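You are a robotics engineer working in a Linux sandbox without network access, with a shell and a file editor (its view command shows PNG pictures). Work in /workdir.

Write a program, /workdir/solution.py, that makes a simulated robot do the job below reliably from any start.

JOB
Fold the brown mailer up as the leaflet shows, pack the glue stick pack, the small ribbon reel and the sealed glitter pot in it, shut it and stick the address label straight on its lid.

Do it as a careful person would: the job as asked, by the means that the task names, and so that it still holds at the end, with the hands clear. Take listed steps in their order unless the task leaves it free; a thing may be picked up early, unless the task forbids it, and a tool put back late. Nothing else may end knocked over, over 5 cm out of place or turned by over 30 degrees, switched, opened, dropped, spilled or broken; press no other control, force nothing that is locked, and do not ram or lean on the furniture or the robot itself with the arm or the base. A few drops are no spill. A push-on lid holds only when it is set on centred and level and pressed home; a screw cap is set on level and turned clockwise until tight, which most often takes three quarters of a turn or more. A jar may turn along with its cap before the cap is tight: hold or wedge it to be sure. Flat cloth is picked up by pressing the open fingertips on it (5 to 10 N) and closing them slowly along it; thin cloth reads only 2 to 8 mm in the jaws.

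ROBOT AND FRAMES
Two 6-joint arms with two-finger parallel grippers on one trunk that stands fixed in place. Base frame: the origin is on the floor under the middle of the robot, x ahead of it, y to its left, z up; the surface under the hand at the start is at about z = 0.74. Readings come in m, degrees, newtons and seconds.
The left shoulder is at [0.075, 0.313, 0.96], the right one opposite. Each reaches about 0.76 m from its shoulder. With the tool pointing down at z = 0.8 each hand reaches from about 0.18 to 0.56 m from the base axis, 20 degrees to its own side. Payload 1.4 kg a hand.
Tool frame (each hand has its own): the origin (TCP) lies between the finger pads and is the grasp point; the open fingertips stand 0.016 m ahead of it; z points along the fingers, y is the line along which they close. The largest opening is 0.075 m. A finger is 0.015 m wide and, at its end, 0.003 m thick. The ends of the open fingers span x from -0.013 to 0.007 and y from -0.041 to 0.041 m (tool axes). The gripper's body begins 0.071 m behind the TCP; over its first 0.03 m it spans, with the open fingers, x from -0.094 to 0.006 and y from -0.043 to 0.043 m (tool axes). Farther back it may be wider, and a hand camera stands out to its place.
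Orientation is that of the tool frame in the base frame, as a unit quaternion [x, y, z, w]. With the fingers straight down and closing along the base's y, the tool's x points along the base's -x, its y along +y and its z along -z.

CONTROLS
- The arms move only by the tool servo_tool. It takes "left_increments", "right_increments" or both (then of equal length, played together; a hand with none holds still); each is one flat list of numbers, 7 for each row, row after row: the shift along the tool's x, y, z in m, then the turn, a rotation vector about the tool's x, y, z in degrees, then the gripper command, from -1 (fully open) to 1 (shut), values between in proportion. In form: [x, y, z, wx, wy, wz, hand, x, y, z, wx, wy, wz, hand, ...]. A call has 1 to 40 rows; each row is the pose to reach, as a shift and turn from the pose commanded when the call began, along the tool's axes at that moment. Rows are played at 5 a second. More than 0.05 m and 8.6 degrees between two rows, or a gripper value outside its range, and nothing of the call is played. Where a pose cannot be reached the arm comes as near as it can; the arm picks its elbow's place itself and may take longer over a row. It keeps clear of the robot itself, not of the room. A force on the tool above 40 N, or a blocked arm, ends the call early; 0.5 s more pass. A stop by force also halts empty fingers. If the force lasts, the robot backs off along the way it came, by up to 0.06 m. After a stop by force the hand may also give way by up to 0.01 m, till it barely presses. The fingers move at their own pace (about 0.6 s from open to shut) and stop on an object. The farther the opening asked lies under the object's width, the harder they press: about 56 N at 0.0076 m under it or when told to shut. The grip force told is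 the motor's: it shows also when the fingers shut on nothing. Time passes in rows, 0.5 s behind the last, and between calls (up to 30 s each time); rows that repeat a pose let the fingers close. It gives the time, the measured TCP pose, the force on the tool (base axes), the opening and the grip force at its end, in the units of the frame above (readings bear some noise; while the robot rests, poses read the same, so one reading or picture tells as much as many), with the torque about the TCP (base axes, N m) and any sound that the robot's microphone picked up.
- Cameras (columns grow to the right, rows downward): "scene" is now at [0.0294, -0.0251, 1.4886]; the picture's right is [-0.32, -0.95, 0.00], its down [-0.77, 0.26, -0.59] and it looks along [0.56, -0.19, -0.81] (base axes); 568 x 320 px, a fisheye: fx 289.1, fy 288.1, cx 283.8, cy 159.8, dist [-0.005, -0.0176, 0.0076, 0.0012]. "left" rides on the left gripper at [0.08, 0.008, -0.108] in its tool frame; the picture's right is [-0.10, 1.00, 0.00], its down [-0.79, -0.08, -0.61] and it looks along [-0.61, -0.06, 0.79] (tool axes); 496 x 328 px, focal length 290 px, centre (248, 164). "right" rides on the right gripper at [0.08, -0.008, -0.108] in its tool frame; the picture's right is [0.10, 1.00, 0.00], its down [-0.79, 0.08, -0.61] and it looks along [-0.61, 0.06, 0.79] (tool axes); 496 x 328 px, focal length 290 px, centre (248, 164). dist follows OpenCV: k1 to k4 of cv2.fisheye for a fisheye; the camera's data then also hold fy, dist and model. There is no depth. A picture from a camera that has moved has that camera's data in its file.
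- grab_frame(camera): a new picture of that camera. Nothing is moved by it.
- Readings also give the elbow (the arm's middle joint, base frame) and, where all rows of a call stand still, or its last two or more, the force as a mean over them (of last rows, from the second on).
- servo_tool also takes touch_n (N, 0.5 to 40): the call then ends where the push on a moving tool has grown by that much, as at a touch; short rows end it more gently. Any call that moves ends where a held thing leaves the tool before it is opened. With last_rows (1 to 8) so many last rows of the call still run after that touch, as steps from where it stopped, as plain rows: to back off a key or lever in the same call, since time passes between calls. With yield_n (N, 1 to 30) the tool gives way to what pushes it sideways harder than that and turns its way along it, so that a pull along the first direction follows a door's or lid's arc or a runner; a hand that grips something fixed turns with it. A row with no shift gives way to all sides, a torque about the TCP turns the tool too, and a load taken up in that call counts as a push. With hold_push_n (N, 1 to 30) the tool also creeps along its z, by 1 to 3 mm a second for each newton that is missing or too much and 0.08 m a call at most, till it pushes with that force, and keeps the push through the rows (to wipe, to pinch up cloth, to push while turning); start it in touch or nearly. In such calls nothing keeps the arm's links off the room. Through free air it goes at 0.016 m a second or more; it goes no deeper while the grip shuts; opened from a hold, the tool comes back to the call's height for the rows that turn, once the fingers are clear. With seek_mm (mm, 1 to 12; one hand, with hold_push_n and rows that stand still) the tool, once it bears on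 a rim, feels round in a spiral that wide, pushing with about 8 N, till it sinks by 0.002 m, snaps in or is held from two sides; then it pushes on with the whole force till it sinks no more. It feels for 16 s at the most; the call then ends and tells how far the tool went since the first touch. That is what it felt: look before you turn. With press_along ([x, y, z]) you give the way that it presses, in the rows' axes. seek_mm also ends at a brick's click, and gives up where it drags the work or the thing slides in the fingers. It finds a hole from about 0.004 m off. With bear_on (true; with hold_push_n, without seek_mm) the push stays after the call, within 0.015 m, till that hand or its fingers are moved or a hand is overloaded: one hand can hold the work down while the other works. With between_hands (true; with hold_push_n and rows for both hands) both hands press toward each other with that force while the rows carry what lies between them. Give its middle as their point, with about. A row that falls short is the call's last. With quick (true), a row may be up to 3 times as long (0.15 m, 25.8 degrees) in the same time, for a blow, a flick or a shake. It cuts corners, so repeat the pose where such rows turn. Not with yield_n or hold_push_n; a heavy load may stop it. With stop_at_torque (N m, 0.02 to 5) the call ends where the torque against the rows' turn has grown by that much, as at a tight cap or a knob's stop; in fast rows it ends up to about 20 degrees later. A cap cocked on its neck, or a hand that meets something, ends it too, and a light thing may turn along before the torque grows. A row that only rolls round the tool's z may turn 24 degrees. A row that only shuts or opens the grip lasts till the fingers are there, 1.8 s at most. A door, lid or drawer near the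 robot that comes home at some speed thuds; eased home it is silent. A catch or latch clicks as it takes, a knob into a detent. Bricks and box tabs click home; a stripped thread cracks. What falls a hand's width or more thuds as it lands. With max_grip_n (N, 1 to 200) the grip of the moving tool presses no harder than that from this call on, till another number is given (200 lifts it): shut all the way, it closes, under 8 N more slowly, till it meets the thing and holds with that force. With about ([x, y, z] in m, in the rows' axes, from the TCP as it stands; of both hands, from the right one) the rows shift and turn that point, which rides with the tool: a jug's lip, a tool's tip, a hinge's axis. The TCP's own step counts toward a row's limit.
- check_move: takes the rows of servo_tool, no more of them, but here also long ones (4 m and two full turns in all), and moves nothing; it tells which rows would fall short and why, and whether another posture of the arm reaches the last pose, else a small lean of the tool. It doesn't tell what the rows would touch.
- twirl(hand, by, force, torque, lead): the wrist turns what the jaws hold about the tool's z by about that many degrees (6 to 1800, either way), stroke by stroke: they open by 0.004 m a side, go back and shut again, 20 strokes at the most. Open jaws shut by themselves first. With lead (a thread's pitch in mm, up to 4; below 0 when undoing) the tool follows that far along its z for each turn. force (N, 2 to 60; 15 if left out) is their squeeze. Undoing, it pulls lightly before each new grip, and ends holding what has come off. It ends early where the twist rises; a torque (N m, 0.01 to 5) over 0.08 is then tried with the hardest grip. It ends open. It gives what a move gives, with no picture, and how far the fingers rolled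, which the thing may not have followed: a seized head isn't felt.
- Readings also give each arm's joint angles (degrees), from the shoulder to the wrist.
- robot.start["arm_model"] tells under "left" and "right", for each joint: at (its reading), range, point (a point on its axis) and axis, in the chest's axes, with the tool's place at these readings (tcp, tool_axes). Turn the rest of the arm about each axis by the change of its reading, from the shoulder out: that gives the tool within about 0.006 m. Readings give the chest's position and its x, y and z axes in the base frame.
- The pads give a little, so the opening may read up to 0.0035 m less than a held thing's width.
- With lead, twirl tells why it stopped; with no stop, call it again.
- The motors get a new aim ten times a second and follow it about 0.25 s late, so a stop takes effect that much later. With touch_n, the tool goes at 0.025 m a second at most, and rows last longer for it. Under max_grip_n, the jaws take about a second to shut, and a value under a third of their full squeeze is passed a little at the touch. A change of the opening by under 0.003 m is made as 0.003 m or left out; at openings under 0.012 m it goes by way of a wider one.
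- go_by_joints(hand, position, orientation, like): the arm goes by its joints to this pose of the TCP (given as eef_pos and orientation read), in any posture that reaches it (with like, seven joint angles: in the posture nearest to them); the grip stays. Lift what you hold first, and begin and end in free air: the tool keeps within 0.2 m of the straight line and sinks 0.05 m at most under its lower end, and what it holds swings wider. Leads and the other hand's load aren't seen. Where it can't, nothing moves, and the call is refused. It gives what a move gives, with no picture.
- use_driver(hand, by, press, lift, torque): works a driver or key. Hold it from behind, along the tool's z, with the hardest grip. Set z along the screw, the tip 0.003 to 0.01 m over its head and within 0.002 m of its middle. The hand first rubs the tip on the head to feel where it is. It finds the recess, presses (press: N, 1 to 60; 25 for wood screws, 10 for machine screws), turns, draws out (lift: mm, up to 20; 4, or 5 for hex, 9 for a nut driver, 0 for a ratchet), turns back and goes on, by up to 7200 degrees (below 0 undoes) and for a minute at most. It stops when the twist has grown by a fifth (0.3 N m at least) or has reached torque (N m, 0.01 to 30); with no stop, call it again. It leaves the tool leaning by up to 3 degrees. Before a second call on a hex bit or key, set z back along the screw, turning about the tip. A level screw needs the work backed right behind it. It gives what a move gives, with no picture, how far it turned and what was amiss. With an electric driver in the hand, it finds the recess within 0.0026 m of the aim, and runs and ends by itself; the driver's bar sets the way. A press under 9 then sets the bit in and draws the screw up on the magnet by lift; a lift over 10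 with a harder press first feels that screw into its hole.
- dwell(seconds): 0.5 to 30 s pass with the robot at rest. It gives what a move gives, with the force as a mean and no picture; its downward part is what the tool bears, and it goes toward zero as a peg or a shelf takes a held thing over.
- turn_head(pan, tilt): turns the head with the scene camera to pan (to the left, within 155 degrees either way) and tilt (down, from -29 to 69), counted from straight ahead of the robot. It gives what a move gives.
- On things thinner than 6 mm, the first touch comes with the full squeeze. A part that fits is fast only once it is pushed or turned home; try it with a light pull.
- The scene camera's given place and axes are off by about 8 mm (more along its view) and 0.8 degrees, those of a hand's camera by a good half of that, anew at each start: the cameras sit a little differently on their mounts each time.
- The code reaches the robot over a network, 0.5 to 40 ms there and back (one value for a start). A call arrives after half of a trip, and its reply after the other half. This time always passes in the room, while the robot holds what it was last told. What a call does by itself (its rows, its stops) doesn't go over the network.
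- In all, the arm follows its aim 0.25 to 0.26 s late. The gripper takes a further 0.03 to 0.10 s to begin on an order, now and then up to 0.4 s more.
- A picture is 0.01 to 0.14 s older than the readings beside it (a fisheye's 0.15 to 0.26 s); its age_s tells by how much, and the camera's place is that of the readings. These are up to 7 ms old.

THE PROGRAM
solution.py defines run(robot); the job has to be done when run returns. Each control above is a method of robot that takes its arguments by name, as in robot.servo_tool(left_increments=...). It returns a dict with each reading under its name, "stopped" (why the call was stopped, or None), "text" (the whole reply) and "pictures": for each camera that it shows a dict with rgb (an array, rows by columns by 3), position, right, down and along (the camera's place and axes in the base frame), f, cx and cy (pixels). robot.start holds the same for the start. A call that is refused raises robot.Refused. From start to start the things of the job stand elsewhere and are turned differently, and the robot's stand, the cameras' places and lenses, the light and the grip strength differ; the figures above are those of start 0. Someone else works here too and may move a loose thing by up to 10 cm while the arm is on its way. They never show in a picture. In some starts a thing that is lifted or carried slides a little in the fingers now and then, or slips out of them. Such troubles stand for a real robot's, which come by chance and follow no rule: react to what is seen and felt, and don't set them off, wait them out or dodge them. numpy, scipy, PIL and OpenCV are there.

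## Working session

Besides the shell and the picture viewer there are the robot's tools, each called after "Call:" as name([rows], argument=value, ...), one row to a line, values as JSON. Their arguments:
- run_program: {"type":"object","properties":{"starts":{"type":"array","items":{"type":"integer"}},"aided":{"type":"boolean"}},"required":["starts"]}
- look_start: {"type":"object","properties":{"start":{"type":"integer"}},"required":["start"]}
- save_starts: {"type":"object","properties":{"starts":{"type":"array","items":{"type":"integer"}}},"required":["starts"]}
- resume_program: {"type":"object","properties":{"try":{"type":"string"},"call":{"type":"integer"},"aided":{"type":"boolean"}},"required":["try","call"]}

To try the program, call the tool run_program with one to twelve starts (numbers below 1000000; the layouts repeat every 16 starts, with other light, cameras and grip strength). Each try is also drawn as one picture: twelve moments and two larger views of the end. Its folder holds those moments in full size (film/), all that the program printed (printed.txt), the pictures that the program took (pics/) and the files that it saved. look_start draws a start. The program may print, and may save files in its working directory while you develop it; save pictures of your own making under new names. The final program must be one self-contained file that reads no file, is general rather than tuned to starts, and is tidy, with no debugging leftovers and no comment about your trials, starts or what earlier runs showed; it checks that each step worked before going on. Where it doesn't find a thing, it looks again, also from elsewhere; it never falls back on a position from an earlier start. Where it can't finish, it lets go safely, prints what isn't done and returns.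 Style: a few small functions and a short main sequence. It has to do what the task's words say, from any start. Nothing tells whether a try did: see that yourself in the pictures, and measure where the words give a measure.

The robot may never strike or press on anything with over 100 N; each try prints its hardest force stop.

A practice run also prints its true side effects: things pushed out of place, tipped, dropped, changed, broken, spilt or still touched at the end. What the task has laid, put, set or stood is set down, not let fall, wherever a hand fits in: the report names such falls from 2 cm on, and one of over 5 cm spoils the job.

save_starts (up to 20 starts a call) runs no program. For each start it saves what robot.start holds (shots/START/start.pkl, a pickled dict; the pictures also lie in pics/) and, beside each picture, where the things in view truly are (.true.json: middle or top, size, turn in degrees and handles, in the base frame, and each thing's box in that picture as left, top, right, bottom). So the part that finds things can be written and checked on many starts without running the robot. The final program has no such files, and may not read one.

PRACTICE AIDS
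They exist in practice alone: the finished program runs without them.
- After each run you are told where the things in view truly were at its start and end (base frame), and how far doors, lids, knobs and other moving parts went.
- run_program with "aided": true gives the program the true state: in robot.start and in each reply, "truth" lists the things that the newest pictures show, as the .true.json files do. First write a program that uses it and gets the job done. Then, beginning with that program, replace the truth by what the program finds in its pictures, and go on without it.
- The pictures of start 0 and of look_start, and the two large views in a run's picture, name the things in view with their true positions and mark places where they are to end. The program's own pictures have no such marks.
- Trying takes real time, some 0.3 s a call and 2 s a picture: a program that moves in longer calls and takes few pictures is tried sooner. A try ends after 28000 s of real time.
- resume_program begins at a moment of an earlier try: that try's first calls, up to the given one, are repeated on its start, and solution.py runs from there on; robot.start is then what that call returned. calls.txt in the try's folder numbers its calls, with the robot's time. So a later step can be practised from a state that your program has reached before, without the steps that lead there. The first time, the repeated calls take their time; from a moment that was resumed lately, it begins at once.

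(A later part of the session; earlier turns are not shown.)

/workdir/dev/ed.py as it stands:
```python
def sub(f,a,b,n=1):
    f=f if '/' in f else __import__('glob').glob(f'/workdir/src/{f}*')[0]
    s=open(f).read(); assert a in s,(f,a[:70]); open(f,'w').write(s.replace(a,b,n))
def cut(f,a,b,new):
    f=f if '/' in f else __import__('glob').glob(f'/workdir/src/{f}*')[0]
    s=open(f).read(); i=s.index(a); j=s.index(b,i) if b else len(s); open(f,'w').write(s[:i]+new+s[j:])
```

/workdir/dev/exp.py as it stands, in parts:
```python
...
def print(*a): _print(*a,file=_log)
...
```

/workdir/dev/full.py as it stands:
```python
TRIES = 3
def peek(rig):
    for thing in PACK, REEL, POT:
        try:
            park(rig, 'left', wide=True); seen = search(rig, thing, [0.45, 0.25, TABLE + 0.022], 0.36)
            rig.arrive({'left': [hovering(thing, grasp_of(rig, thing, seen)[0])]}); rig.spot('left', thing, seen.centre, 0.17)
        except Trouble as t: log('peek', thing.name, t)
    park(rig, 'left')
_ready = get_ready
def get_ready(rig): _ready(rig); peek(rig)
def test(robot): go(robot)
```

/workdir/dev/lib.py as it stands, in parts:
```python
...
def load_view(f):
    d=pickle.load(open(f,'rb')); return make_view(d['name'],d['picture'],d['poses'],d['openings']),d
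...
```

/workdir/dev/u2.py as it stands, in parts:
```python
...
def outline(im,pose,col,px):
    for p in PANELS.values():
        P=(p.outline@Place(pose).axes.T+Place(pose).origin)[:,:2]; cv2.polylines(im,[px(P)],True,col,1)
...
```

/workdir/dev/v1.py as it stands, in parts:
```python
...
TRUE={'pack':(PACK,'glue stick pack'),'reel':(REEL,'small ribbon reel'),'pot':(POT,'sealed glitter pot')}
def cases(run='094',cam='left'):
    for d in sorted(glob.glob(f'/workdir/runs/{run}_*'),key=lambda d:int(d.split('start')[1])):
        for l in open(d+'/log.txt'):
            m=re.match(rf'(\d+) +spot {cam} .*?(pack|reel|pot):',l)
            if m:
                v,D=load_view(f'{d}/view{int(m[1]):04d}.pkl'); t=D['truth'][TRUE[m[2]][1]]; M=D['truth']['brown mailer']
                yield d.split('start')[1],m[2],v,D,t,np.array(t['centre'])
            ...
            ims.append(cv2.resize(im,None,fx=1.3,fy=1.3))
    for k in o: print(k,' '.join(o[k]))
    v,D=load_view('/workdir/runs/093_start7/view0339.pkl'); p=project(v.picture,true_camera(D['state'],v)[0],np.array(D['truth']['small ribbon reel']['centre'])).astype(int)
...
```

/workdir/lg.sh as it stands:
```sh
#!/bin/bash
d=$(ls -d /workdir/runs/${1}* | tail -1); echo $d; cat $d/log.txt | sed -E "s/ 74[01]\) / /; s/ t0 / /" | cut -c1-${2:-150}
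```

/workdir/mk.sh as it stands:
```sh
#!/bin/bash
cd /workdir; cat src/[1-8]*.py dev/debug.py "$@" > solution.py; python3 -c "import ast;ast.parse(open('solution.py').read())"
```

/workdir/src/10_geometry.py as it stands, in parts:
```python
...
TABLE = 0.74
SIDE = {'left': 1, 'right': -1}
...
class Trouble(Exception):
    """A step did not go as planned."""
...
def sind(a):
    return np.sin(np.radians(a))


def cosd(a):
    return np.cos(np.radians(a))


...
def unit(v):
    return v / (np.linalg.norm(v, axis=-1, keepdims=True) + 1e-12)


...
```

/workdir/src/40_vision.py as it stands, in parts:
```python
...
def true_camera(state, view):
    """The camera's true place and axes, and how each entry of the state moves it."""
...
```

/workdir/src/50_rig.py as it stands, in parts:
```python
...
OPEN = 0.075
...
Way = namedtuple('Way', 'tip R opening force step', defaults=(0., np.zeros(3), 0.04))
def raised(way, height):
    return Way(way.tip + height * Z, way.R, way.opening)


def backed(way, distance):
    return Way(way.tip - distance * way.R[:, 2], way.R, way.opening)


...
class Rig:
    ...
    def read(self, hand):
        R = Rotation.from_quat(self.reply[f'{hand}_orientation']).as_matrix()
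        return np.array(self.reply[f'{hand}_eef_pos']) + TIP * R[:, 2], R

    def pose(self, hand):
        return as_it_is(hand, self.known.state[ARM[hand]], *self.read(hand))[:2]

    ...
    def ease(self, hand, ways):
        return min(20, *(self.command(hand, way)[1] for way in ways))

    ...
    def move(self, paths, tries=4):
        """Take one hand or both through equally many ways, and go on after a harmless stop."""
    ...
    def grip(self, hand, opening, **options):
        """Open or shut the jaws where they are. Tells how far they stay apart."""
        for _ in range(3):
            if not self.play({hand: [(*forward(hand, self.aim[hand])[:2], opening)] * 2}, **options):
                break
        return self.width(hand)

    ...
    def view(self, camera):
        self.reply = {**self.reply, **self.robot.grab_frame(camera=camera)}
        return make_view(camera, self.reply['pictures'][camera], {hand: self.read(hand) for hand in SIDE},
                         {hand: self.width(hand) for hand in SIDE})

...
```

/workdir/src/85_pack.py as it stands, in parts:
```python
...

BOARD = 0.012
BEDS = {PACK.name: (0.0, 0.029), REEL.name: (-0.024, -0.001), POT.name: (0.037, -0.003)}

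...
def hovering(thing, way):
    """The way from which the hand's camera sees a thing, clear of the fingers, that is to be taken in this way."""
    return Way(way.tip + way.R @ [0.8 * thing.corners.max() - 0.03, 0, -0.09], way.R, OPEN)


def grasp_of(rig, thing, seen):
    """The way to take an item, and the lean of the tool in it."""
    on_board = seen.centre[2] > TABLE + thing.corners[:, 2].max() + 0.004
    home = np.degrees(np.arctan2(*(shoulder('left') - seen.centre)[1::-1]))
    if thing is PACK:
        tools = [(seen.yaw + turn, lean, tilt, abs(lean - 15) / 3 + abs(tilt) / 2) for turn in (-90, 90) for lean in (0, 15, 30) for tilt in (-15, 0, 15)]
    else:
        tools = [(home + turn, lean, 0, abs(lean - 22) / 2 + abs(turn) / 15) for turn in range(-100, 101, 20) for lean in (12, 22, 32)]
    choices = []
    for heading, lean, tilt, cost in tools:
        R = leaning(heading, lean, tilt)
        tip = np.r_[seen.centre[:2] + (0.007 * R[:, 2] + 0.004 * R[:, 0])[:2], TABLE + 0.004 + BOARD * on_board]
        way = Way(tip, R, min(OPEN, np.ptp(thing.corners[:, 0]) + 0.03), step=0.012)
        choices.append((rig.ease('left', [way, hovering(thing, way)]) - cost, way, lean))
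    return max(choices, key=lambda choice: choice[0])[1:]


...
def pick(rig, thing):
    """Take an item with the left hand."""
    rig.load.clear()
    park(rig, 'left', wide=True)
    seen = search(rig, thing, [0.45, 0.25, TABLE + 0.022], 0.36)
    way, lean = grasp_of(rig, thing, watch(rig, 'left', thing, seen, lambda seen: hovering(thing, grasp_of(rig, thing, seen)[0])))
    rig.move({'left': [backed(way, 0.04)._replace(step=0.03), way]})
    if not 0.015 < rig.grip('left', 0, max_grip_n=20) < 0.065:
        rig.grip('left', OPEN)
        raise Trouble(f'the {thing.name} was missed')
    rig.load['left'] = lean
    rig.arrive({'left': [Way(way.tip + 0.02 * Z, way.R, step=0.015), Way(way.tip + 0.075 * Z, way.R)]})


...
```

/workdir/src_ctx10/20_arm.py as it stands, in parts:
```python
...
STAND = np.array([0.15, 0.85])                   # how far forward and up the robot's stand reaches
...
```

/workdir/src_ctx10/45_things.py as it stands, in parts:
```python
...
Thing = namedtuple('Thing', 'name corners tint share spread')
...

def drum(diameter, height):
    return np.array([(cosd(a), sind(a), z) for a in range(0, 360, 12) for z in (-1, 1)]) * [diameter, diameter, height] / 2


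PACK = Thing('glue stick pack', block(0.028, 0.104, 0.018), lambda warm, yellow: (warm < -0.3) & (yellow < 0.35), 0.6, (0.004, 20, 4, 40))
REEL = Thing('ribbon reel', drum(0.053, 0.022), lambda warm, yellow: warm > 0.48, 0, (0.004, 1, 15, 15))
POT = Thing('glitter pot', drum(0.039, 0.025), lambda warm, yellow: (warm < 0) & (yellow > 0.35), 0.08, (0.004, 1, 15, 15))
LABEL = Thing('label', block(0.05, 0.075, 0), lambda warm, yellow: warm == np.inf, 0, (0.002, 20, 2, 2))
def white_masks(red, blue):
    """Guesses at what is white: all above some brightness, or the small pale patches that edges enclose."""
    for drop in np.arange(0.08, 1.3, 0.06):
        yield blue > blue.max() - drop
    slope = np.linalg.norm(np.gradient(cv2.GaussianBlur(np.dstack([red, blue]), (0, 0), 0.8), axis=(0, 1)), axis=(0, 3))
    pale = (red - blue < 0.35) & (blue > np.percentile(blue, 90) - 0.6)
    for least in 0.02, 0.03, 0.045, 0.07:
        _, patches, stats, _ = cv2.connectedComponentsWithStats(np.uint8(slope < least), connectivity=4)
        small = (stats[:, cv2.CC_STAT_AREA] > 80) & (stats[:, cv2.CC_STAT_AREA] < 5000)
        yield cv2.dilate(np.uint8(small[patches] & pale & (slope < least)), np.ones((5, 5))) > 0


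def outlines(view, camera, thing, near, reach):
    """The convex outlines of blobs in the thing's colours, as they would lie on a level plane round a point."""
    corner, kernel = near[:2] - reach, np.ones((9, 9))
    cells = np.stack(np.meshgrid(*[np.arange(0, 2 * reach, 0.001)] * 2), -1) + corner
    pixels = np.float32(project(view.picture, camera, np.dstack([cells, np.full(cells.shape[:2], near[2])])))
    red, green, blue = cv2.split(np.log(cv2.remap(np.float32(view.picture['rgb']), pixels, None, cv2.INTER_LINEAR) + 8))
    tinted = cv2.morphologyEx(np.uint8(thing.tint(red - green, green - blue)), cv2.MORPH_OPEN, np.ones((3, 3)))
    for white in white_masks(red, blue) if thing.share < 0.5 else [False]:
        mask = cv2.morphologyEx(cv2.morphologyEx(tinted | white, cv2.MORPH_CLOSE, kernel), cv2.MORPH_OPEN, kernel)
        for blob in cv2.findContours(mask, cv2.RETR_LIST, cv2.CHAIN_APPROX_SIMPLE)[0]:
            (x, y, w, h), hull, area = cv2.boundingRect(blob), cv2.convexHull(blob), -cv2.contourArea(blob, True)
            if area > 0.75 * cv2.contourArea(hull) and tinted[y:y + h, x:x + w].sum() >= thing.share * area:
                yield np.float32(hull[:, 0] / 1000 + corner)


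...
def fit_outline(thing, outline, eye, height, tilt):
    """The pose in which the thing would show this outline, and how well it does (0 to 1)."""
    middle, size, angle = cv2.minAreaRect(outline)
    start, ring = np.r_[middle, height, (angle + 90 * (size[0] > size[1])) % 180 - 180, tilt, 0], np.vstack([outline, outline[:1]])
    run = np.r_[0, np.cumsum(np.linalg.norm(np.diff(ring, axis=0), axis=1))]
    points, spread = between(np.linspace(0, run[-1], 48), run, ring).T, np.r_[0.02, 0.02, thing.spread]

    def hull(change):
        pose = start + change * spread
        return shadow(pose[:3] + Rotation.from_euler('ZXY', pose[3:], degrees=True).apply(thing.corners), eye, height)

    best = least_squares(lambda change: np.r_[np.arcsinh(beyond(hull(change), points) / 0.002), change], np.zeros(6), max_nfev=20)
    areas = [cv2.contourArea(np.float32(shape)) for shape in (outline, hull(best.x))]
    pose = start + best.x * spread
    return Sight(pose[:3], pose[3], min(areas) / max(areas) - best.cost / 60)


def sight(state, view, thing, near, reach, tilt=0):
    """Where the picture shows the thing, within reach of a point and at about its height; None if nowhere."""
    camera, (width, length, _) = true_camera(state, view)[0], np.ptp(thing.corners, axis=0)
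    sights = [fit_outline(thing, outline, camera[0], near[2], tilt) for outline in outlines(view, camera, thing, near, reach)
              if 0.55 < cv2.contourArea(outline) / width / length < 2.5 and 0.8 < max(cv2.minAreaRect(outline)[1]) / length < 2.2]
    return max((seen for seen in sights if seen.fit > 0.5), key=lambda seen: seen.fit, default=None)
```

View /workdir/v/a.png

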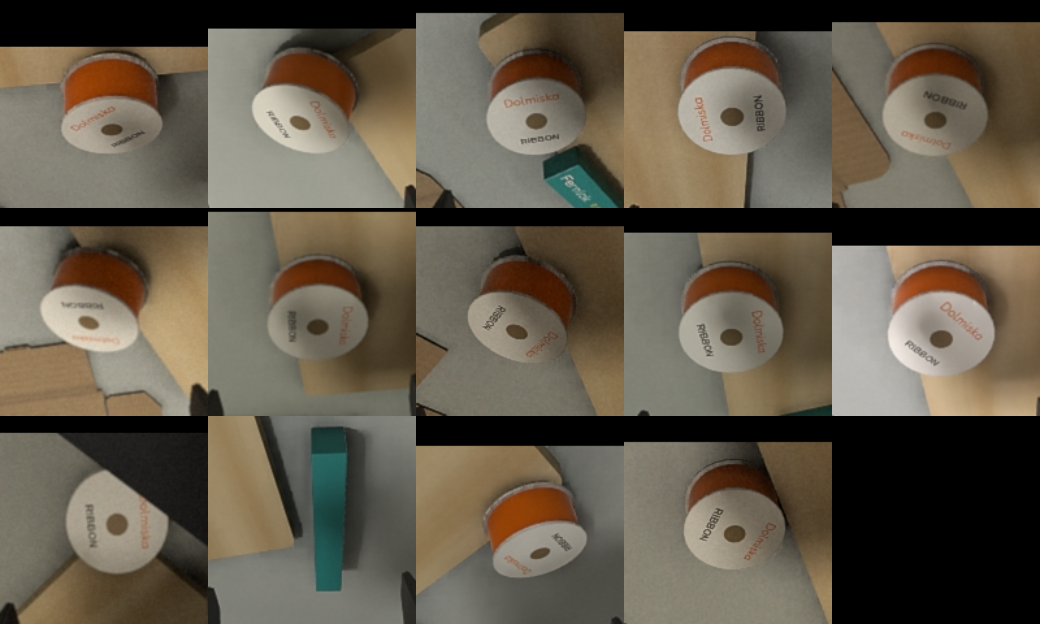

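```bash
cd /workdir; python3 - <<'E'
exec(open('/workdir/dev/ed.py').read())
sub('45','''def drum(diameter, height):
    return np.array([(cosd(a), sind(a), z) for a in range(0, 360, 12) for z in (-1, 1)]) * [diameter, diameter, height] / 2
''','''def drum(diameter, height, arc=180):
    return np.array([(cosd(a), sind(a), z) for a in np.linspace(-arc, arc, 31) for z in (-1, 1)]) * [diameter, diameter, height] / 2
''')
sub('45','''POT = Thing(''','''RIBBON = REEL._replace(corners=drum(0.05, 0.019, 80), share=0.6, spread=(0.004, 15, 15, 15))
POT = Thing(''')
sub('45','''area > 0.75 * cv2.contourArea(hull)''','''area > (0.25 if thing is RIBBON else 0.75) * cv2.contourArea(hull)''')
sub('45','''    start, ring = np.r_[middle, height, (angle + 90 * (size[0] > size[1])) % 180 - 180, tilt, 0], np.vstack([outline, outline[:1]])
''','''    yaw = (angle + 90 * (size[0] > size[1])) % 180 - 180
    if thing is RIBBON:
        yaw = np.degrees(np.arctan2(*(eye[:2] - middle)[::-1]))
        middle = middle - 0.014 * unit(eye[:2] - middle)
    start, ring = np.r_[middle, height, yaw, tilt, 0], np.vstack([outline, outline[:1]])
''')
cut('45','''    camera, (width, length, _) =''',None,'''    camera, sights = true_camera(state, view)[0], []
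    for look in [thing] + [RIBBON] * (thing is REEL and view.name in SIDE):
        width, length, _ = np.ptp(look.corners, axis=0)
        sights += [fit_outline(look, outline, camera[0], near[2], tilt) for outline in outlines(view, camera, look, near, reach)
                   if 0.5 < cv2.contourArea(outline) / width / length < 3 and 0.8 < max(cv2.minAreaRect(outline)[1]) / length < 2.2]
    return max((seen for seen in sights if seen.fit > 0.5), key=lambda seen: seen.fit, default=None)
''')
E
cat > dev/v2.py <<'E'
__name__='x'; exec(open('/workdir/dev/v1.py').read())
L=list(cases())
for s,k,v,D,t,c in L:
    if k=='reel' or (k=='pack' and s=='11'):
        cam=true_camera(D['state'],v)[0]; th=RIBBON if k=='reel' else PACK; near=np.r_[c[:2]+.004,TABLE+.02]
        off=np.mean([(sight(D2['state'],v2,POT,np.r_[c2[:2],TABLE+.02],.17).centre-c2) for s2,k2,v2,D2,t2,c2 in L if s2==s and k2=='pot'],0)
        o=[]
        for ol in outlines(v,cam,th,near,.17):
            r=fit_outline(th,ol,cam[0],near[2],0); w,l,_=np.ptp(th.corners,axis=0); o.append(f'{np.round((r.centre-c-off)*1000)} f{r.fit:.2f} a{cv2.contourArea(ol)/w/l:.2f} l{max(cv2.minAreaRect(ol)[1])/l:.2f}')
        print(s,k,'t',t['tilt'],o)
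E
python3 dev/v2.py
```

```text
0 reel t 18 ['[-0.  1. -1.] f0.76 a0.79 l0.88']
1 reel t 19 ['[ 3. -3. -5.] f0.49 a0.66 l0.89']
2 reel t 0 ['[ 4. -3. -9.] f-0.12 a0.40 l0.71']
3 reel t 0 ['[ 2. -2. -2.] f-0.57 a0.25 l0.51']
4 reel t 0 ['[ 0. -4. -4.] f-0.28 a0.30 l0.55']
5 reel t 21 ['[-3. -5. -4.] f0.52 a0.70 l0.88']
6 reel t 0 ['[ 9. -3. -7.] f-0.55 a0.38 l0.65']
7 reel t 19 ['[-1. -3. -7.] f0.46 a0.66 l0.91']
8 reel t 0 ['[ 0. -2. -3.] f-0.28 a0.30 l0.55']
9 reel t 0 ['[-2.  5. -1.] f-0.57 a0.23 l0.47']
10 reel t 20 []
11 pack t 90 ['[-6.  2.  7.] f-0.18 a0.75 l1.16']
11 reel t 22 ['[-4.  7.  1.] f0.83 a0.92 l0.94']
```

```bash
cd /workdir; cp src_ctx10/45_things.py src/45_things.py; python3 - <<'E'
exec(open('/workdir/dev/ed.py').read())
sub('45',"lambda warm, yellow: warm > 0.48, 0, ","lambda warm, yellow: warm > 0.48, 0.01, ")
sub('45','''    """Guesses at what is white: all above some brightness, or the small pale patches that edges enclose."""
''','''    """Guesses at what is white: a disc round a reel's dark hub, all above some brightness, or pale patches that edges enclose."""
    smooth = cv2.GaussianBlur(blue, (0, 0), 1.2)
    hub = cv2.erode(smooth, cv2.circle(np.zeros((19, 19), np.uint8), (9, 9), 9, 1)) - cv2.dilate(smooth, np.ones((3, 3)))
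    yield cv2.circle(np.zeros(blue.shape, np.uint8), cv2.minMaxLoc(hub)[3], 27, 1, -1) > 0
''')
cut('45','''    camera, (width, length, _) =''',None,'''    camera, (width, length, _) = true_camera(state, view)[0], np.ptp(thing.corners, axis=0)
    postures = [thing, thing._replace(corners=thing.corners[:, ::-1])] if thing is PACK else [thing]
    sights = [fit_outline(posture, outline, camera[0], near[2], tilt) for outline in outlines(view, camera, thing, near, reach)
              if 0.55 < cv2.contourArea(outline) / width / length < 2.5 and 0.8 < max(cv2.minAreaRect(outline)[1]) / length < 2.2
              for posture in postures]
    return max((seen for seen in sights if seen.fit > 0.5), key=lambda seen: seen.fit, default=None)
''')
sub('85',"""    on_board = seen.centre[2] > TABLE + thing.corners[:, 2].max() + 0.004
""","")
sub('85',"TABLE + 0.004 + BOARD * on_board]","TABLE + 0.004]")
sub('85',"BOARD = 0.012\n","")
sub('85',"""        choices.append((rig.ease('left', [way, hovering(thing, way)]) - cost, way, lean))""",
"""        over = hovering(thing, way)
        hidden = max(0, STAND[0] + 0.02 - (over.tip + R @ [0.08, 0, -0.124])[0])
        choices.append((rig.ease('left', [way, over]) - cost - 200 * hidden, way, lean))""")
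sub('85',"Way(way.tip + way.R @ [0.8 * thing.corners.max() - 0.03, 0, -0.09], way.R, OPEN)","Way(way.tip + way.R @ [0.8 * thing.corners.max() - 0.03, 0, -0.1], way.R, OPEN)")
sub('85',"""    rig.move({'left': [backed(way, 0.04)._replace(step=0.03), way]})
    if not 0.015 <""","""    rig.move({'left': [backed(way, 0.05)._replace(step=0.03), raised(way, 0.016)._replace(step=0.012), way._replace(step=0.004)]})
    floor = rig.pose('left')[0][2] - way.tip[2]
    if floor > 0.016:
        raise Trouble(f'a finger landed on the {thing.name}')
    way = way._replace(tip=way.tip + (max(0, floor) + 0.001) * Z)
    rig.move({'left': [way]})
    if not 0.015 <""")
sub('dev/v1.py',"    for k in o: print","""    for s,k,v,D,t,c in cases(cam='scene'):
        r=sight(D['state'],v,TRUE[k][0],np.array([.45,.25,TABLE+.022]),0.36)
        o.setdefault('scene '+k,[]).append(f"{s}:"+('None' if not r else f'{np.round((r.centre-c)*1000).astype(int)}{r.fit:.2f}'.replace('  ',' ')))
    v,D=load_view('/workdir/runs/093_start7/view0339.pkl'); c=np.array(D['truth']['small ribbon reel']['centre']); r=sight(D['state'],v,REEL,np.r_[c[:2],.76],.17); print(r and ((r.centre-c)*1000,r.fit))
    for k in o: print""")
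E
python3 dev/v1.py
```

```text
(array([ 3.04,  1.89, -1.63]), np.float64(0.8432673419381185))
pack 0:[ 0 1 -2]0.93 1:[ 3 -6 -4]0.93 2:[11 8 -6]0.95 3:[-1 -2 -3]0.96 4:[ 1 4 -2]0.96 5:[-6 -1 -5]0.92 6:[-6 2 1]0.95 7:[ 5 -2 -3]0.94 8:[ 9 8 -3]0.96 9:[3 3 5]0.91 10:[-7 11 -5]0.92 11:[0 9 3]0.94
reel 0:[11 3 -5]0.94 1:[ 1 -8 -3]0.75 2:[10 3 -5]0.92 3:[ 8  2 -12]0.91 4:[ 4 -2 -2]0.95 5:[-5 -3 -4]0.88 6:[1 2 1]0.92 7:[ 5 -2 -4]0.85 8:[11 -1 -3]0.94 9:[10 1 -1]0.94 10:None 11:[ 1 15 -1]0.91
pot 0:[ 6 2 -4]0.98 1:[ 1 -1 -4]0.98 2:[5 8 0]0.95 3:[-2 0 -3]0.98 4:[ 3 2 -4]0.96 5:[-2 5 -3]0.98 6:[-4 6 2]0.94 7:[ 7 3 -2]0.97 8:[10 1 -4]0.98 9:[10 3 -3]0.98 10:[-2 2 -6]0.98 11:[ 6 7 -3]0.98
scene pack 0:[ 1 2 -1]0.87 1:[-2 -8 -2]0.80 2:[8 4 0]0.93 3:[ 1 2 -1]0.91 4:[ 2 -1 0]0.91 5:[-7 5 -3]0.82 6:[-9 -5 2]0.93 7:[ 1 5 -3]0.78 8:[12 0 -2]0.83 9:[ 2 -7 4]0.83 10:[-5 3 -1]0.76 11:[-2 3 6]0.88
scene reel 0:[ 8 5 -2]0.77 1:None 2:None 3:[ 6 7 -5]0.71 4:[ 5 1 -3]0.72 5:None 6:[-4 1 -3]0.84 7:None 8:[17 2 -3]0.77 9:[14 1 -3]0.75 10:None 11:[ 3 10 -2]0.78
scene pot 0:[ 4 2 -3]0.97 1:[-1 -7 -5]0.81 2:[4 3 1]0.91 3:[-1 2 -3]0.93 4:[ 4 1 -5]0.85 5:[-5 6 -5]0.78 6:[-12 -9  2]0.90 7:[ 3 8 -5]0.84 8:[15 2 -4]0.89 9:[ 8 -2 -4]0.95 10:[-2 4 -4]0.88 11:[ 5 7 -5]0.86
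```

```bash
cd /workdir; python3 - <<'E'
exec(open('/workdir/dev/ed.py').read())
sub('45',"lambda warm, yellow: warm > 0.48, 0.01, ","lambda warm, yellow: warm > 0.48, 0, ")
sub('45',"""    yield cv2.circle(np.zeros(blue.shape, np.uint8), cv2.minMaxLoc(hub)[3], 27, 1, -1) > 0
""","""    if hub.max() > 0.35:
        yield cv2.circle(np.zeros(blue.shape, np.uint8), cv2.minMaxLoc(hub)[3], 27, 1, -1) > 0
""")
sub('85',"""    if not 0.015 < rig.grip('left', 0, max_grip_n=20) < 0.065:
        rig.grip('left', OPEN)
""","""    if abs(rig.grip('left', 0, max_grip_n=20) - np.ptp(thing.corners[:, 0]) + 0.002) > 0.011:
        rig.grip('left', way.opening)
""")
E
cat >> dev/v1.py <<'E'
    # false hits: the reel looked for in views of other things, far from it
    o=[]
    for s,k,v,D,t,c in cases():
        r=sight(D['state'],v,REEL,np.r_[c[:2],TABLE+0.02],0.17); c=np.array(D['truth']['small ribbon reel']['centre'])
        if r and np.linalg.norm(r.centre-c)>.03: o.append(f'{s}{k}:{r.fit:.2f}')
    print('false',o)
E
python3 dev/v1.py | grep -E "reel|false|array"
```

```text
(array([ 3.04,  1.89, -1.63]), np.float64(0.8432673419381185))
reel 0:[11 3 -5]0.94 1:[ 1 -8 -3]0.75 2:[10 3 -5]0.92 3:[ 8  2 -12]0.91 4:[ 4 -2 -2]0.95 5:[-5 -3 -4]0.88 6:[1 2 1]0.92 7:[ 5 -2 -4]0.85 8:[11 -1 -3]0.94 9:[10 1 -1]0.94 10:[ 1 9 -7]0.75 11:[ 1 15 -1]0.91
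scene reel 0:[ 6 5 -1]0.73 1:[ 4 -9 0]0.84 2:[13 5 -1]0.88 3:[ 6 7 -5]0.71 4:[ 5 1 -3]0.72 5:[-6 -1 1]0.96 6:[-4 1 -3]0.84 7:[5 1 1]0.89 8:[17 2 -3]0.77 9:[14 1 -3]0.75 10:[-6 -1 2]0.97 11:[ 3 10 -2]0.78
false ['0pack:0.76', '1pack:0.53', '3pack:0.54', '7pot:0.51', '9pack:0.56']
```

```bash
cd /workdir; printf 'TRIES = 3\ndef test(robot): go(robot)\n' > dev/full.py; printf 'TRIES = 3\ndef test(robot): go(robot, last=1)\n' > dev/one.py; ./mk.sh dev/one.py
```

```text
(no output)
```

Call:
run_program(starts=[3], aided=true)

```text
start 3: the program ran to its end; ended at 219 s after 92 calls; force stops 0; side effects: none; picture: runs/095_start3/film.png
truly, at the start (base frame, m): brown mailer middle [0.501, -0.127, 0.741], turned -15.0 degrees; glue stick pack middle [0.599, 0.298, 0.761], turned 120.0 degrees; brown mailer inside top [0.502, -0.123, 0.743], turned -15.0 degrees; small ribbon reel middle [0.427, 0.323, 0.764], turned -173.0 degrees; sealed glitter pot middle [0.367, 0.205, 0.765], turned -139.0 degrees; address label middle [0.436, -0.366, 0.815], turned -110.0 degrees; label feeder middle [0.479, -0.381, 0.777], turned -110.0 degrees; brown mailer left lid wing middle [0.448, 0.048, 0.741], turned to 0.0 degrees (shut 90.0, open 0.0); order parts board middle [0.482, 0.251, 0.746], turned -92.0 degrees; brown mailer left back ear middle [0.417, -0.025, 0.741], turned to 0.0 degrees (shut 90.0, open 0.0); brown mailer left inner wall middle [0.333, -0.082, 0.741], turned to -0.0 degrees (shut 90.0, open 0.0); brown mailer left wall top middle [0.361, -0.09, 0.741], turned to -0.0 degrees (shut 90.0, open 0.0); brown mailer left outer wall middle [0.39, -0.097, 0.741], turned to -0.0 degrees (shut 90.0, open 0.0); brown mailer tuck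 flap middle [0.559, 0.093, 0.741], turned to -0.0 degrees (shut 90.0, open 0.0); brown mailer lid middle [0.541, 0.023, 0.741], turned to -0.0 degrees (shut 90.0, open 0.0); brown mailer back wall middle [0.521, -0.051, 0.741], turned to -0.0 degrees (shut 90.0, open 0.0)
truly, at the end (base frame, m): brown mailer middle [0.345, 0.01, 0.742], turned -166.0 degrees; glue stick pack middle [0.6, 0.303, 0.761], turned 120.0 degrees; brown mailer inside top [0.346, 0.006, 0.743], turned -166.0 degrees; small ribbon reel middle [0.428, 0.326, 0.764], turned -173.0 degrees; sealed glitter pot middle [0.369, 0.208, 0.765], turned -138.0 degrees; address label middle [0.436, -0.366, 0.815], turned -110.0 degrees; brown mailer right lid wing middle [0.288, -0.156, 0.78], turned to 0.4 degrees (shut 90.0, open 0.0); brown mailer tuck flap middle [0.397, -0.198, 0.807], turned to -0.0 degrees (shut 90.0, open 0.0); brown mailer lid middle [0.381, -0.132, 0.78], turned to -0.2 degrees (shut 90.0, open 0.0); brown mailer right back ear middle [0.259, -0.088, 0.751], turned to 0.6 degrees (shut 90.0, open 0.0); brown mailer front wall middle [0.327, 0.084, 0.751], turned to 21.3 degrees (shut 90.0, open 0.0); brown mailer back wall middle [0.364, -0.064, 0.751], turned to 21.9 degrees (shut 90.0, open 0.0); brown mailer right front ear middle [0.223, 0.057, 0.751], turned to 0.0 degrees (shut 90.0, open 0.0); brown mailer left lid wing middle [0.474, -0.11, 0.78], turned to 0.1 degrees (shut 90.0, open 0.0); brown mailer left front ear middle [0.431, 0.109, 0.751], turned to 0.1 degrees (shut 90.0, open 0.0); brown mailer right outer wall middle [0.233, -0.018, 0.741], turned to -0.6 degrees (shut 90.0, open 0.0)
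truly, parts that move: brown mailer left lid wing turns from 90 (shut) to 0 (open) degrees: 0 at the start, 0 to 0.1 on the way, 0.1 at the end; brown mailer left back ear turns from 90 (shut) to 0 (open) degrees: 0 at the start, 0 to 0.1 on the way, 0.1 at the end; brown mailer left inner wall turns from 90 (shut) to 0 (open) degrees: -0 at the start, -0 to -0 on the way, 0 at the end; brown mailer left wall top turns from 90 (shut) to 0 (open) degrees: -0 at the start, -0 to -0 on the way, -0 at the end; brown mailer left outer wall turns from 90 (shut) to 0 (open) degrees: -0 at the start, -0 to 1.2 on the way, 1 at the end; brown mailer tuck flap turns from 90 (shut) to 0 (open) degrees: -0 at the start, -0 to -0 on the way, -0 at the end; brown mailer lid turns from 90 (shut) to 0 (open) degrees: -0 at the start, -0.2 to 0.2 on the way, -0.2 at the end; brown mailer back wall turns from 90 (shut) to 0 (open) degrees: -0 at the start, -0 to 50.3 on the way, 21.9 at the end
```

```bash
cd /workdir; ./lg.sh 095 130 | sed -n '/^== s0/,$p' | cut -c1-125 | tail -42
```

```text
49   look scene ok n239 0.78  (331 -63 234)  | (333 -66 742) -125 
50 come_down: l(-187 -59 11) e(-1 1 -1) F(0 0 2) w0 | (333 -66 742) -125 
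51 turn_flat_blank: l(-184 -61 -2) e(2 -1 1) F(0 -0 0) w0 | (333 -66 742) -125 
52 turn_flat_blank: l(-191 -37 -1) e(-6 12 1) F(-0 -1 -0) w0 | (347 -69 742) -133 
53 let_go: l(-184 -51 60) e(1 -2 0) F(-1 1 -1) w0 | (347 -69 742) -133 
55   look scene ok n239 0.78  (345 -66 226)  | (347 -69 742) -133 
56 come_down: r(115 109 13) e(1 -0 1) F(0 -0 2) w0 | (347 -69 742) -133 
57 turn_flat_blank: r(115 108 -1) e(0 -1 2) F(1 1 6) w0 | (347 -69 742) -133 
58 turn_flat_blank: r(112 102 -1) e(1 2 0) F(3 2 4) w0 | (346 38 742) -150 
59 let_go: r(107 104 60) e(-4 3 0) F(-1 -0 -1) w0 | (347 37 742) -150 
61   look scene ok n237 0.72  (347 39 209)  | (347 37 742) -150 
62 come_down: r(-121 120 13) e(2 1 -1) F(0 0 0) w0 | (347 37 742) -150 
63 turn_flat_blank: r(-127 119 1) e(-4 0 2) F(3 -0 2) w0 | (347 37 742) -150 
64 turn_flat_blank: r(-118 127 0) e(-3 2 -0) F(-3 -1 2) w0 | (344 11 742) -166 
65 let_go: r(-118 123 59) e(-3 -2 -2) F(3 1 -1) w0 | (344 11 742) -166 
67   look scene ok n237 0.74  (345 12 194)  | (344 11 742) -166 
68 come_down: l(-190 -61 13) e(3 -1 0) F(-0 0 0) w0 | (344 11 742) -166 
69 turn_flat_blank: l(-192 -62 -2) e(0 -2 -0) F(2 -1 3) w0 | (344 11 742) -166 
70 turn_flat_blank: l(-179 -80 -3) e(13 -30 -0) F(7 -8 8) w0 | (344 11 742) -166 
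71 let_go: l(-196 -60 60) e(-4 -9 -1) F(-1 1 -2) w0 | (344 11 742) -166 
73   look scene ok n237 0.75  (345 12 194)  | (344 11 742) -166 
74 come_down: r(34 83 17) e(1 0 0) F(1 -0 1) w0 | (344 11 742) -166 
75 press: r(34 84 0) e(2 2 -4) F(1 1 20) w0 | (344 11 742) -166 
76 lift_edge: l(30 -103 11) e(-0 -1 -3) F(0 -1 0) w30 | (344 11 742) -166 
77 lift_edge: l(30 -101 -0) e(-0 0 3) F(1 -2 2) w30 | (344 11 742) -166 
78 lift_edge: l(29 -22 125) e(-1 -11 -10) F(2 -8 3) w31/3N | (349 -8 781) -166 t50 back=50 front=12 Router=-14 Rtop=-6
79 wait 6 | (349 -8 781) -166 t50 
80 lift_edge: l(27 -72 130) e(-3 0 -2) F(0 0 -2) w30 | (346 7 761) -166 t23 back=23 front=1 Router=-1 Rtop=-1
81 let_go: r(32 81 94) e(-1 -1 -1) F(-1 0 -2) w0 | (346 7 761) -166 t23 
82 start_front_wall: l(37 -84 20) e(5 1 3) F(0 -1 0) w0 r(33 9 32) e(1 2 -2) F(1 -0 0) w0 | (346 7 761) -166 t23 Louter=1 Rin
83 press: r(33 7 1) e(1 0 -4) F(1 1 19) w0 | (345 10 -166 front=28
84 start_front_wall: l(36 -86 18) e(4 -4 -3) F(-2 -5 -3) w0 | (345 10 -166 front=38
85 bear: l(36 -82 23) e(4 -4 -3) F(0 -6 -3) w0 | (345 10 -166 front=45
86 wait 1 | (345 10 -166 
87 start_front_wall: l(29 -135 63) e(-4 0 -3) F(0 0 1) w0 | (345 10 -166 front=21
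88 let_go: r(35 6 92) e(3 -1 -2) F(-0 1 -0) w0 | (345 10 742) -166 
92   look scene ok n239 0.74  (346 12 194) front=21~2 back=20~1 | (345 10 742) -166 
92   look left ok n193 0.77 dtip(-1 1 1) (345 12 194) front=21~1 back=21~1 | (345 10 742) -166 
92   look right ok n146 0.85 dtip(-1 0 0) (345 12 194) front=21~1 back=21~0 | (345 10 742) -166 
92 SURVEY back 27>21/22 front 23>21/21 cpu0.9
== s1: call 92, t=0 s, real 435 s
ALL DONE
```

```bash
cd /workdir; ./mk.sh dev/full.py
```

```text
(no output)
```

Call:
run_program(starts=[0,1,2,4,5,6,7,8,9,10,11,12], aided=true)

```text
start 0: the program ran to its end; ended at 791 s after 390 calls; force stops 0; side effects: none; picture: runs/096_start0/film.png
truly, at the start (base frame, m): brown mailer middle [0.37, -0.067, 0.741], turned -91.0 degrees; glue stick pack middle [0.353, 0.374, 0.761], turned 141.0 degrees; brown mailer inside top [0.374, -0.067, 0.743], turned -91.0 degrees; small ribbon reel middle [0.579, 0.309, 0.76], turned 126.0 degrees; sealed glitter pot middle [0.491, 0.235, 0.765], turned 174.0 degrees; brown mailer front wall middle [0.292, -0.066, 0.741], turned to 0.0 degrees (shut 90.0, open 0.0); brown mailer left front ear middle [0.295, 0.041, 0.741], turned to -0.0 degrees (shut 90.0, open 0.0); brown mailer right front ear middle [0.293, -0.173, 0.741], turned to -0.0 degrees (shut 90.0, open 0.0); brown mailer left outer wall middle [0.371, 0.048, 0.741], turned to -0.0 degrees (shut 90.0, open 0.0); brown mailer right outer wall middle [0.369, -0.182, 0.741], turned to -0.0 degrees (shut 90.0, open 0.0); brown mailer left wall top middle [0.372, 0.078, 0.741], turned to -0.0 degrees (shut 90.0, open 0.0); brown mailer right wall top middle [0.369, -0.212, 0.741], turned to -0.0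 degrees (shut 90.0, open 0.0); brown mailer back wall middle [0.448, -0.068, 0.741], turned to -0.0 degrees (shut 90.0, open 0.0); brown mailer left inner wall middle [0.372, 0.107, 0.741], turned to -0.0 degrees (shut 90.0, open 0.0); brown mailer right inner wall middle [0.368, -0.241, 0.741], turned to -0.0 degrees (shut 90.0, open 0.0); brown mailer left back ear middle [0.448, 0.04, 0.741], turned to 0.0 degrees (shut 90.0, open 0.0)
truly, at the end (base frame, m): brown mailer middle [0.411, -0.04, 0.741], turned -91.0 degrees; glue stick pack middle [0.444, -0.04, 0.752], turned 87.0 degrees; brown mailer inside top [0.415, -0.041, 0.743], turned -91.0 degrees; small ribbon reel middle [0.4, -0.016, 0.755], turned 123.0 degrees; sealed glitter pot middle [0.489, 0.328, 0.772], turned -175.0 degrees; address label middle [0.452, -0.401, 0.815], turned -60.0 degrees; order parts board middle [0.44, 0.296, 0.746], turned -90.0 degrees; brown mailer left outer wall middle [0.412, 0.048, 0.768], turned to 89.5 degrees (shut 90.0, open 0.0); brown mailer left wall top middle [0.412, 0.045, 0.794], turned to 94.1 degrees (shut 90.0, open 0.0); brown mailer right wall top middle [0.41, -0.126, 0.795], turned to 87.3 degrees (shut 90.0, open 0.0); brown mailer left inner wall middle [0.412, 0.041, 0.768], turned to 85.1 degrees (shut 90.0, open 0.0); brown mailer left lid wing middle [0.481, 0.039, 0.846], turned to 80.0 degrees (shut 90.0, open 0.0); brown mailer right lid wing middle [0.479, -0.118, 0.846], turned to 90.6 degrees (shut 90.0, open 0.0); brown mailer right outer wall middle [0.41, -0.129, 0.768], turned to 89.5 degrees (shut 90.0, open 0.0); brown mailer right inner wall middle [0.41, -0.122, 0.769], turned to 91.9 degrees (shut 90.0, open 0.0); label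 feeder middle [0.491, -0.378, 0.777], turned -60.0 degrees
truly, parts that move: brown mailer front wall turns from 90 (shut) to 0 (open) degrees: 0 at the start, 0 to 147 on the way, 89.8 at the end; brown mailer left front ear turns from 90 (shut) to 0 (open) degrees: -0 at the start, -28.5 to 161.7 on the way, 89.4 at the end; brown mailer right front ear turns from 90 (shut) to 0 (open) degrees: -0 at the start, -28.5 to 161.3 on the way, 89.4 at the end; brown mailer left outer wall turns from 90 (shut) to 0 (open) degrees: -0 at the start, -0.1 to 90.5 on the way, 89.5 at the end; brown mailer right outer wall turns from 90 (shut) to 0 (open) degrees: -0 at the start, -0.1 to 90.5 on the way, 89.5 at the end; brown mailer left wall top turns from 90 (shut) to 0 (open) degrees: -0 at the start, -0.1 to 99.5 on the way, 94.1 at the end; brown mailer right wall top turns from 90 (shut) to 0 (open) degrees: -0 at the start, -0 to 99.2 on the way, 87.3 at the end; brown mailer back wall turns from 90 (shut) to 0 (open) degrees: -0 at the start, -0 to 150.2 on the way, 89.2 at the end

start 1: the program ran to its end; ended at 865 s after 441 calls; force stops 0; side effects: none; picture: runs/096_start1/film.png
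truly, at the start (base frame, m): brown mailer middle [0.471, -0.197, 0.741], turned -123.0 degrees; glue stick pack middle [0.633, 0.179, 0.761], turned -46.0 degrees; brown mailer inside top [0.474, -0.199, 0.743], turned -123.0 degrees; small ribbon reel middle [0.413, 0.123, 0.76], turned -8.0 degrees; sealed glitter pot middle [0.549, 0.278, 0.765], turned -108.0 degrees; address label middle [0.565, -0.491, 0.815], turned -65.0 degrees; brown mailer right inner wall middle [0.375, -0.342, 0.741], turned to -0.0 degrees (shut 90.0, open 0.0); brown mailer right wall top middle [0.391, -0.318, 0.741], turned to -0.0 degrees (shut 90.0, open 0.0); brown mailer right outer wall middle [0.408, -0.293, 0.741], turned to -0.0 degrees (shut 90.0, open 0.0); brown mailer right front ear middle [0.348, -0.244, 0.741], turned to -0.0 degrees (shut 90.0, open 0.0); brown mailer right back ear middle [0.476, -0.328, 0.741], turned to 0.0 degrees (shut 90.0, open 0.0); brown mailer right lid wing middle [0.548, -0.362, 0.741], turned to 0.0 degrees (shut 90.0, open 0.0); order parts board middle [0.532, 0.213, 0.746], turned -91.0 degrees; label feeder middle [0.606, -0.472, 0.777], turned -65.0 degrees; brown mailer front wall middle [0.405, -0.154, 0.741], turned to 0.0 degrees (shut 90.0, open 0.0)
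truly, at the end (base frame, m): address label middle [0.565, -0.491, 0.815], turned -65.0 degrees; label feeder middle [0.606, -0.472, 0.777], turned -65.0 degrees; brown mailer right wall top middle [0.439, -0.236, 0.795], turned to 87.3 degrees (shut 90.0, open 0.0); brown mailer right inner wall middle [0.439, -0.233, 0.769], turned to 91.9 degrees (shut 90.0, open 0.0); brown mailer left wall top middle [0.428, -0.066, 0.794], turned to 94.9 degrees (shut 90.0, open 0.0); brown mailer lid middle [0.434, -0.151, 0.792], turned to 91.5 degrees (shut 90.0, open 0.0); brown mailer left outer wall middle [0.428, -0.063, 0.768], turned to 89.5 degrees (shut 90.0, open 0.0); brown mailer left lid wing middle [0.43, -0.075, 0.773], turned to 90.8 degrees (shut 90.0, open 0.0); order parts board middle [0.532, 0.213, 0.746], turned -91.0 degrees; brown mailer front wall middle [0.382, -0.155, 0.768], turned to 89.3 degrees (shut 90.0, open 0.0); order leaflet middle [0.889, -0.04, 0.873], turned -72.0 degrees
truly, parts that move: brown mailer right inner wall turns from 90 (shut) to 0 (open) degrees: -0 at the start, -0 to 111.7 on the way, 91.9 at the end; brown mailer right wall top turns from 90 (shut) to 0 (open) degrees: -0 at the start, -0 to 98.9 on the way, 87.3 at the end; brown mailer right outer wall turns from 90 (shut) to 0 (open) degrees: -0 at the start, -0.1 to 90.5 on the way, 89.5 at the end; brown mailer right front ear turns from 90 (shut) to 0 (open) degrees: -0 at the start, -22.9 to 153.7 on the way, 89.4 at the end; brown mailer right back ear turns from 90 (shut) to 0 (open) degrees: 0 at the start, -32.3 to 154 on the way, 89.4 at the end; brown mailer right lid wing turns from 90 (shut) to 0 (open) degrees: 0 at the start, 0 to 172 on the way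, 90.4 at the end; brown mailer front wall turns from 90 (shut) to 0 (open) degrees: 0 at the start, 0 to 144.5 on the way, 89.3 at the end; brown mailer left front ear turns from 90 (shut) to 0 (open) degrees: -0 at the start, -22.9 to 157.7 on the way, 89.4 at the end

start 2: the program ran to its end; ended at 689 s after 345 calls; force stops 1, the hardest at 40 N; side effects: none; picture: runs/096_start2/film.png
truly, at the start (base frame, m): brown mailer middle [0.447, -0.11, 0.741], turned 163.0 degrees; glue stick pack middle [0.453, 0.117, 0.761], turned 0.0 degrees; brown mailer inside top [0.446, -0.114, 0.743], turned 163.0 degrees; small ribbon reel middle [0.348, 0.133, 0.764], turned 65.0 degrees; sealed glitter pot middle [0.504, 0.278, 0.76], turned 90.0 degrees; address label middle [0.395, -0.485, 0.815], turned -103.0 degrees; brown mailer right front ear middle [0.366, -0.006, 0.741], turned to -0.0 degrees (shut 90.0, open 0.0); brown mailer right lid wing middle [0.311, -0.231, 0.741], turned to 0.0 degrees (shut 90.0, open 0.0); brown mailer right back ear middle [0.322, -0.153, 0.741], turned to 0.0 degrees (shut 90.0, open 0.0); order parts board middle [0.436, 0.193, 0.746], turned -96.0 degrees; brown mailer lid middle [0.403, -0.258, 0.741], turned to -0.0 degrees (shut 90.0, open 0.0); brown mailer back wall middle [0.425, -0.185, 0.741], turned to -0.0 degrees (shut 90.0, open 0.0); brown mailer right inner wall middle [0.28, -0.061, 0.741], turned to -0.0 degrees (shut 90.0, open 0.0); brown mailer right outer wall middle [0.337, -0.077, 0.741], turned to -0.0 degrees (shut 90.0, open 0.0); brown mailer right wall top middle [0.308, -0.069, 0.741], turned to -0.0 degrees (shut 90.0, open 0.0); brown mailer tuck flap middle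 [0.382, -0.328, 0.741], turned to -0.0 degrees (shut 90.0, open 0.0)
truly, at the end (base frame, m): brown mailer middle [0.404, -0.122, 0.741], turned -96.0 degrees; glue stick pack middle [0.453, 0.117, 0.761], turned 0.0 degrees; brown mailer inside top [0.408, -0.122, 0.743], turned -96.0 degrees; small ribbon reel middle [0.348, 0.133, 0.764], turned 65.0 degrees; sealed glitter pot middle [0.504, 0.278, 0.76], turned 90.0 degrees; address label middle [0.395, -0.485, 0.815], turned -103.0 degrees; brown mailer right lid wing middle [0.436, -0.22, 0.845], turned to 23.4 degrees (shut 90.0, open 0.0); brown mailer right wall top middle [0.395, -0.206, 0.794], turned to 92.1 degrees (shut 90.0, open 0.0); brown mailer right outer wall middle [0.395, -0.21, 0.768], turned to 89.5 degrees (shut 90.0, open 0.0); brown mailer tuck flap middle [0.45, -0.126, 0.917], turned to 0.8 degrees (shut 90.0, open 0.0); brown mailer right inner wall middle [0.396, -0.203, 0.769], turned to 87.1 degrees (shut 90.0, open 0.0); brown mailer left lid wing middle [0.463, -0.031, 0.845], turned to 0.1 degrees (shut 90.0, open 0.0); brown mailer left wall top middle [0.413, -0.037, 0.795], turned to 88.3 degrees (shut 90.0, open 0.0); order parts board middle [0.436, 0.193, 0.746], turned -96.0 degrees; brown mailer left outer wall middle [0.413, -0.034, 0.768], turned to 89.5 degrees (shut 90.0, open 0.0); brown mailer lid middle [0.453, -0.127, 0.844], turned to 1.3 degrees (shut 90.0, open 0.0)
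truly, parts that move: brown mailer right front ear turns from 90 (shut) to 0 (open) degrees: -0 at the start, -20.6 to 165.9 on the way, 89.4 at the end; brown mailer right lid wing turns from 90 (shut) to 0 (open) degrees: 0 at the start, 0 to 59.9 on the way, 23.4 at the end; brown mailer right back ear turns from 90 (shut) to 0 (open) degrees: 0 at the start, -65.9 to 149.3 on the way, 89.4 at the end; brown mailer lid turns from 90 (shut) to 0 (open) degrees: -0 at the start, -18 to 10.9 on the way, 1.3 at the end; brown mailer back wall turns from 90 (shut) to 0 (open) degrees: -0 at the start, -0 to 157.1 on the way, 90.8 at the end; brown mailer right inner wall turns from 90 (shut) to 0 (open) degrees: -0 at the start, -4.7 to 112.2 on the way, 87.1 at the end; brown mailer right outer wall turns from 90 (shut) to 0 (open) degrees: -0 at the start, -0.1 to 90.5 on the way, 89.5 at the end; brown mailer right wall top turns from 90 (shut) to 0 (open) degrees: -0 at the start, -0 to 98.4 on the way, 92.1 at the end

start 4: the program ran to its end; ended at 1022 s after 509 calls; force stops 1, the hardest at 40 N; side effects: order label is still touched; picture: runs/096_start4/film.png
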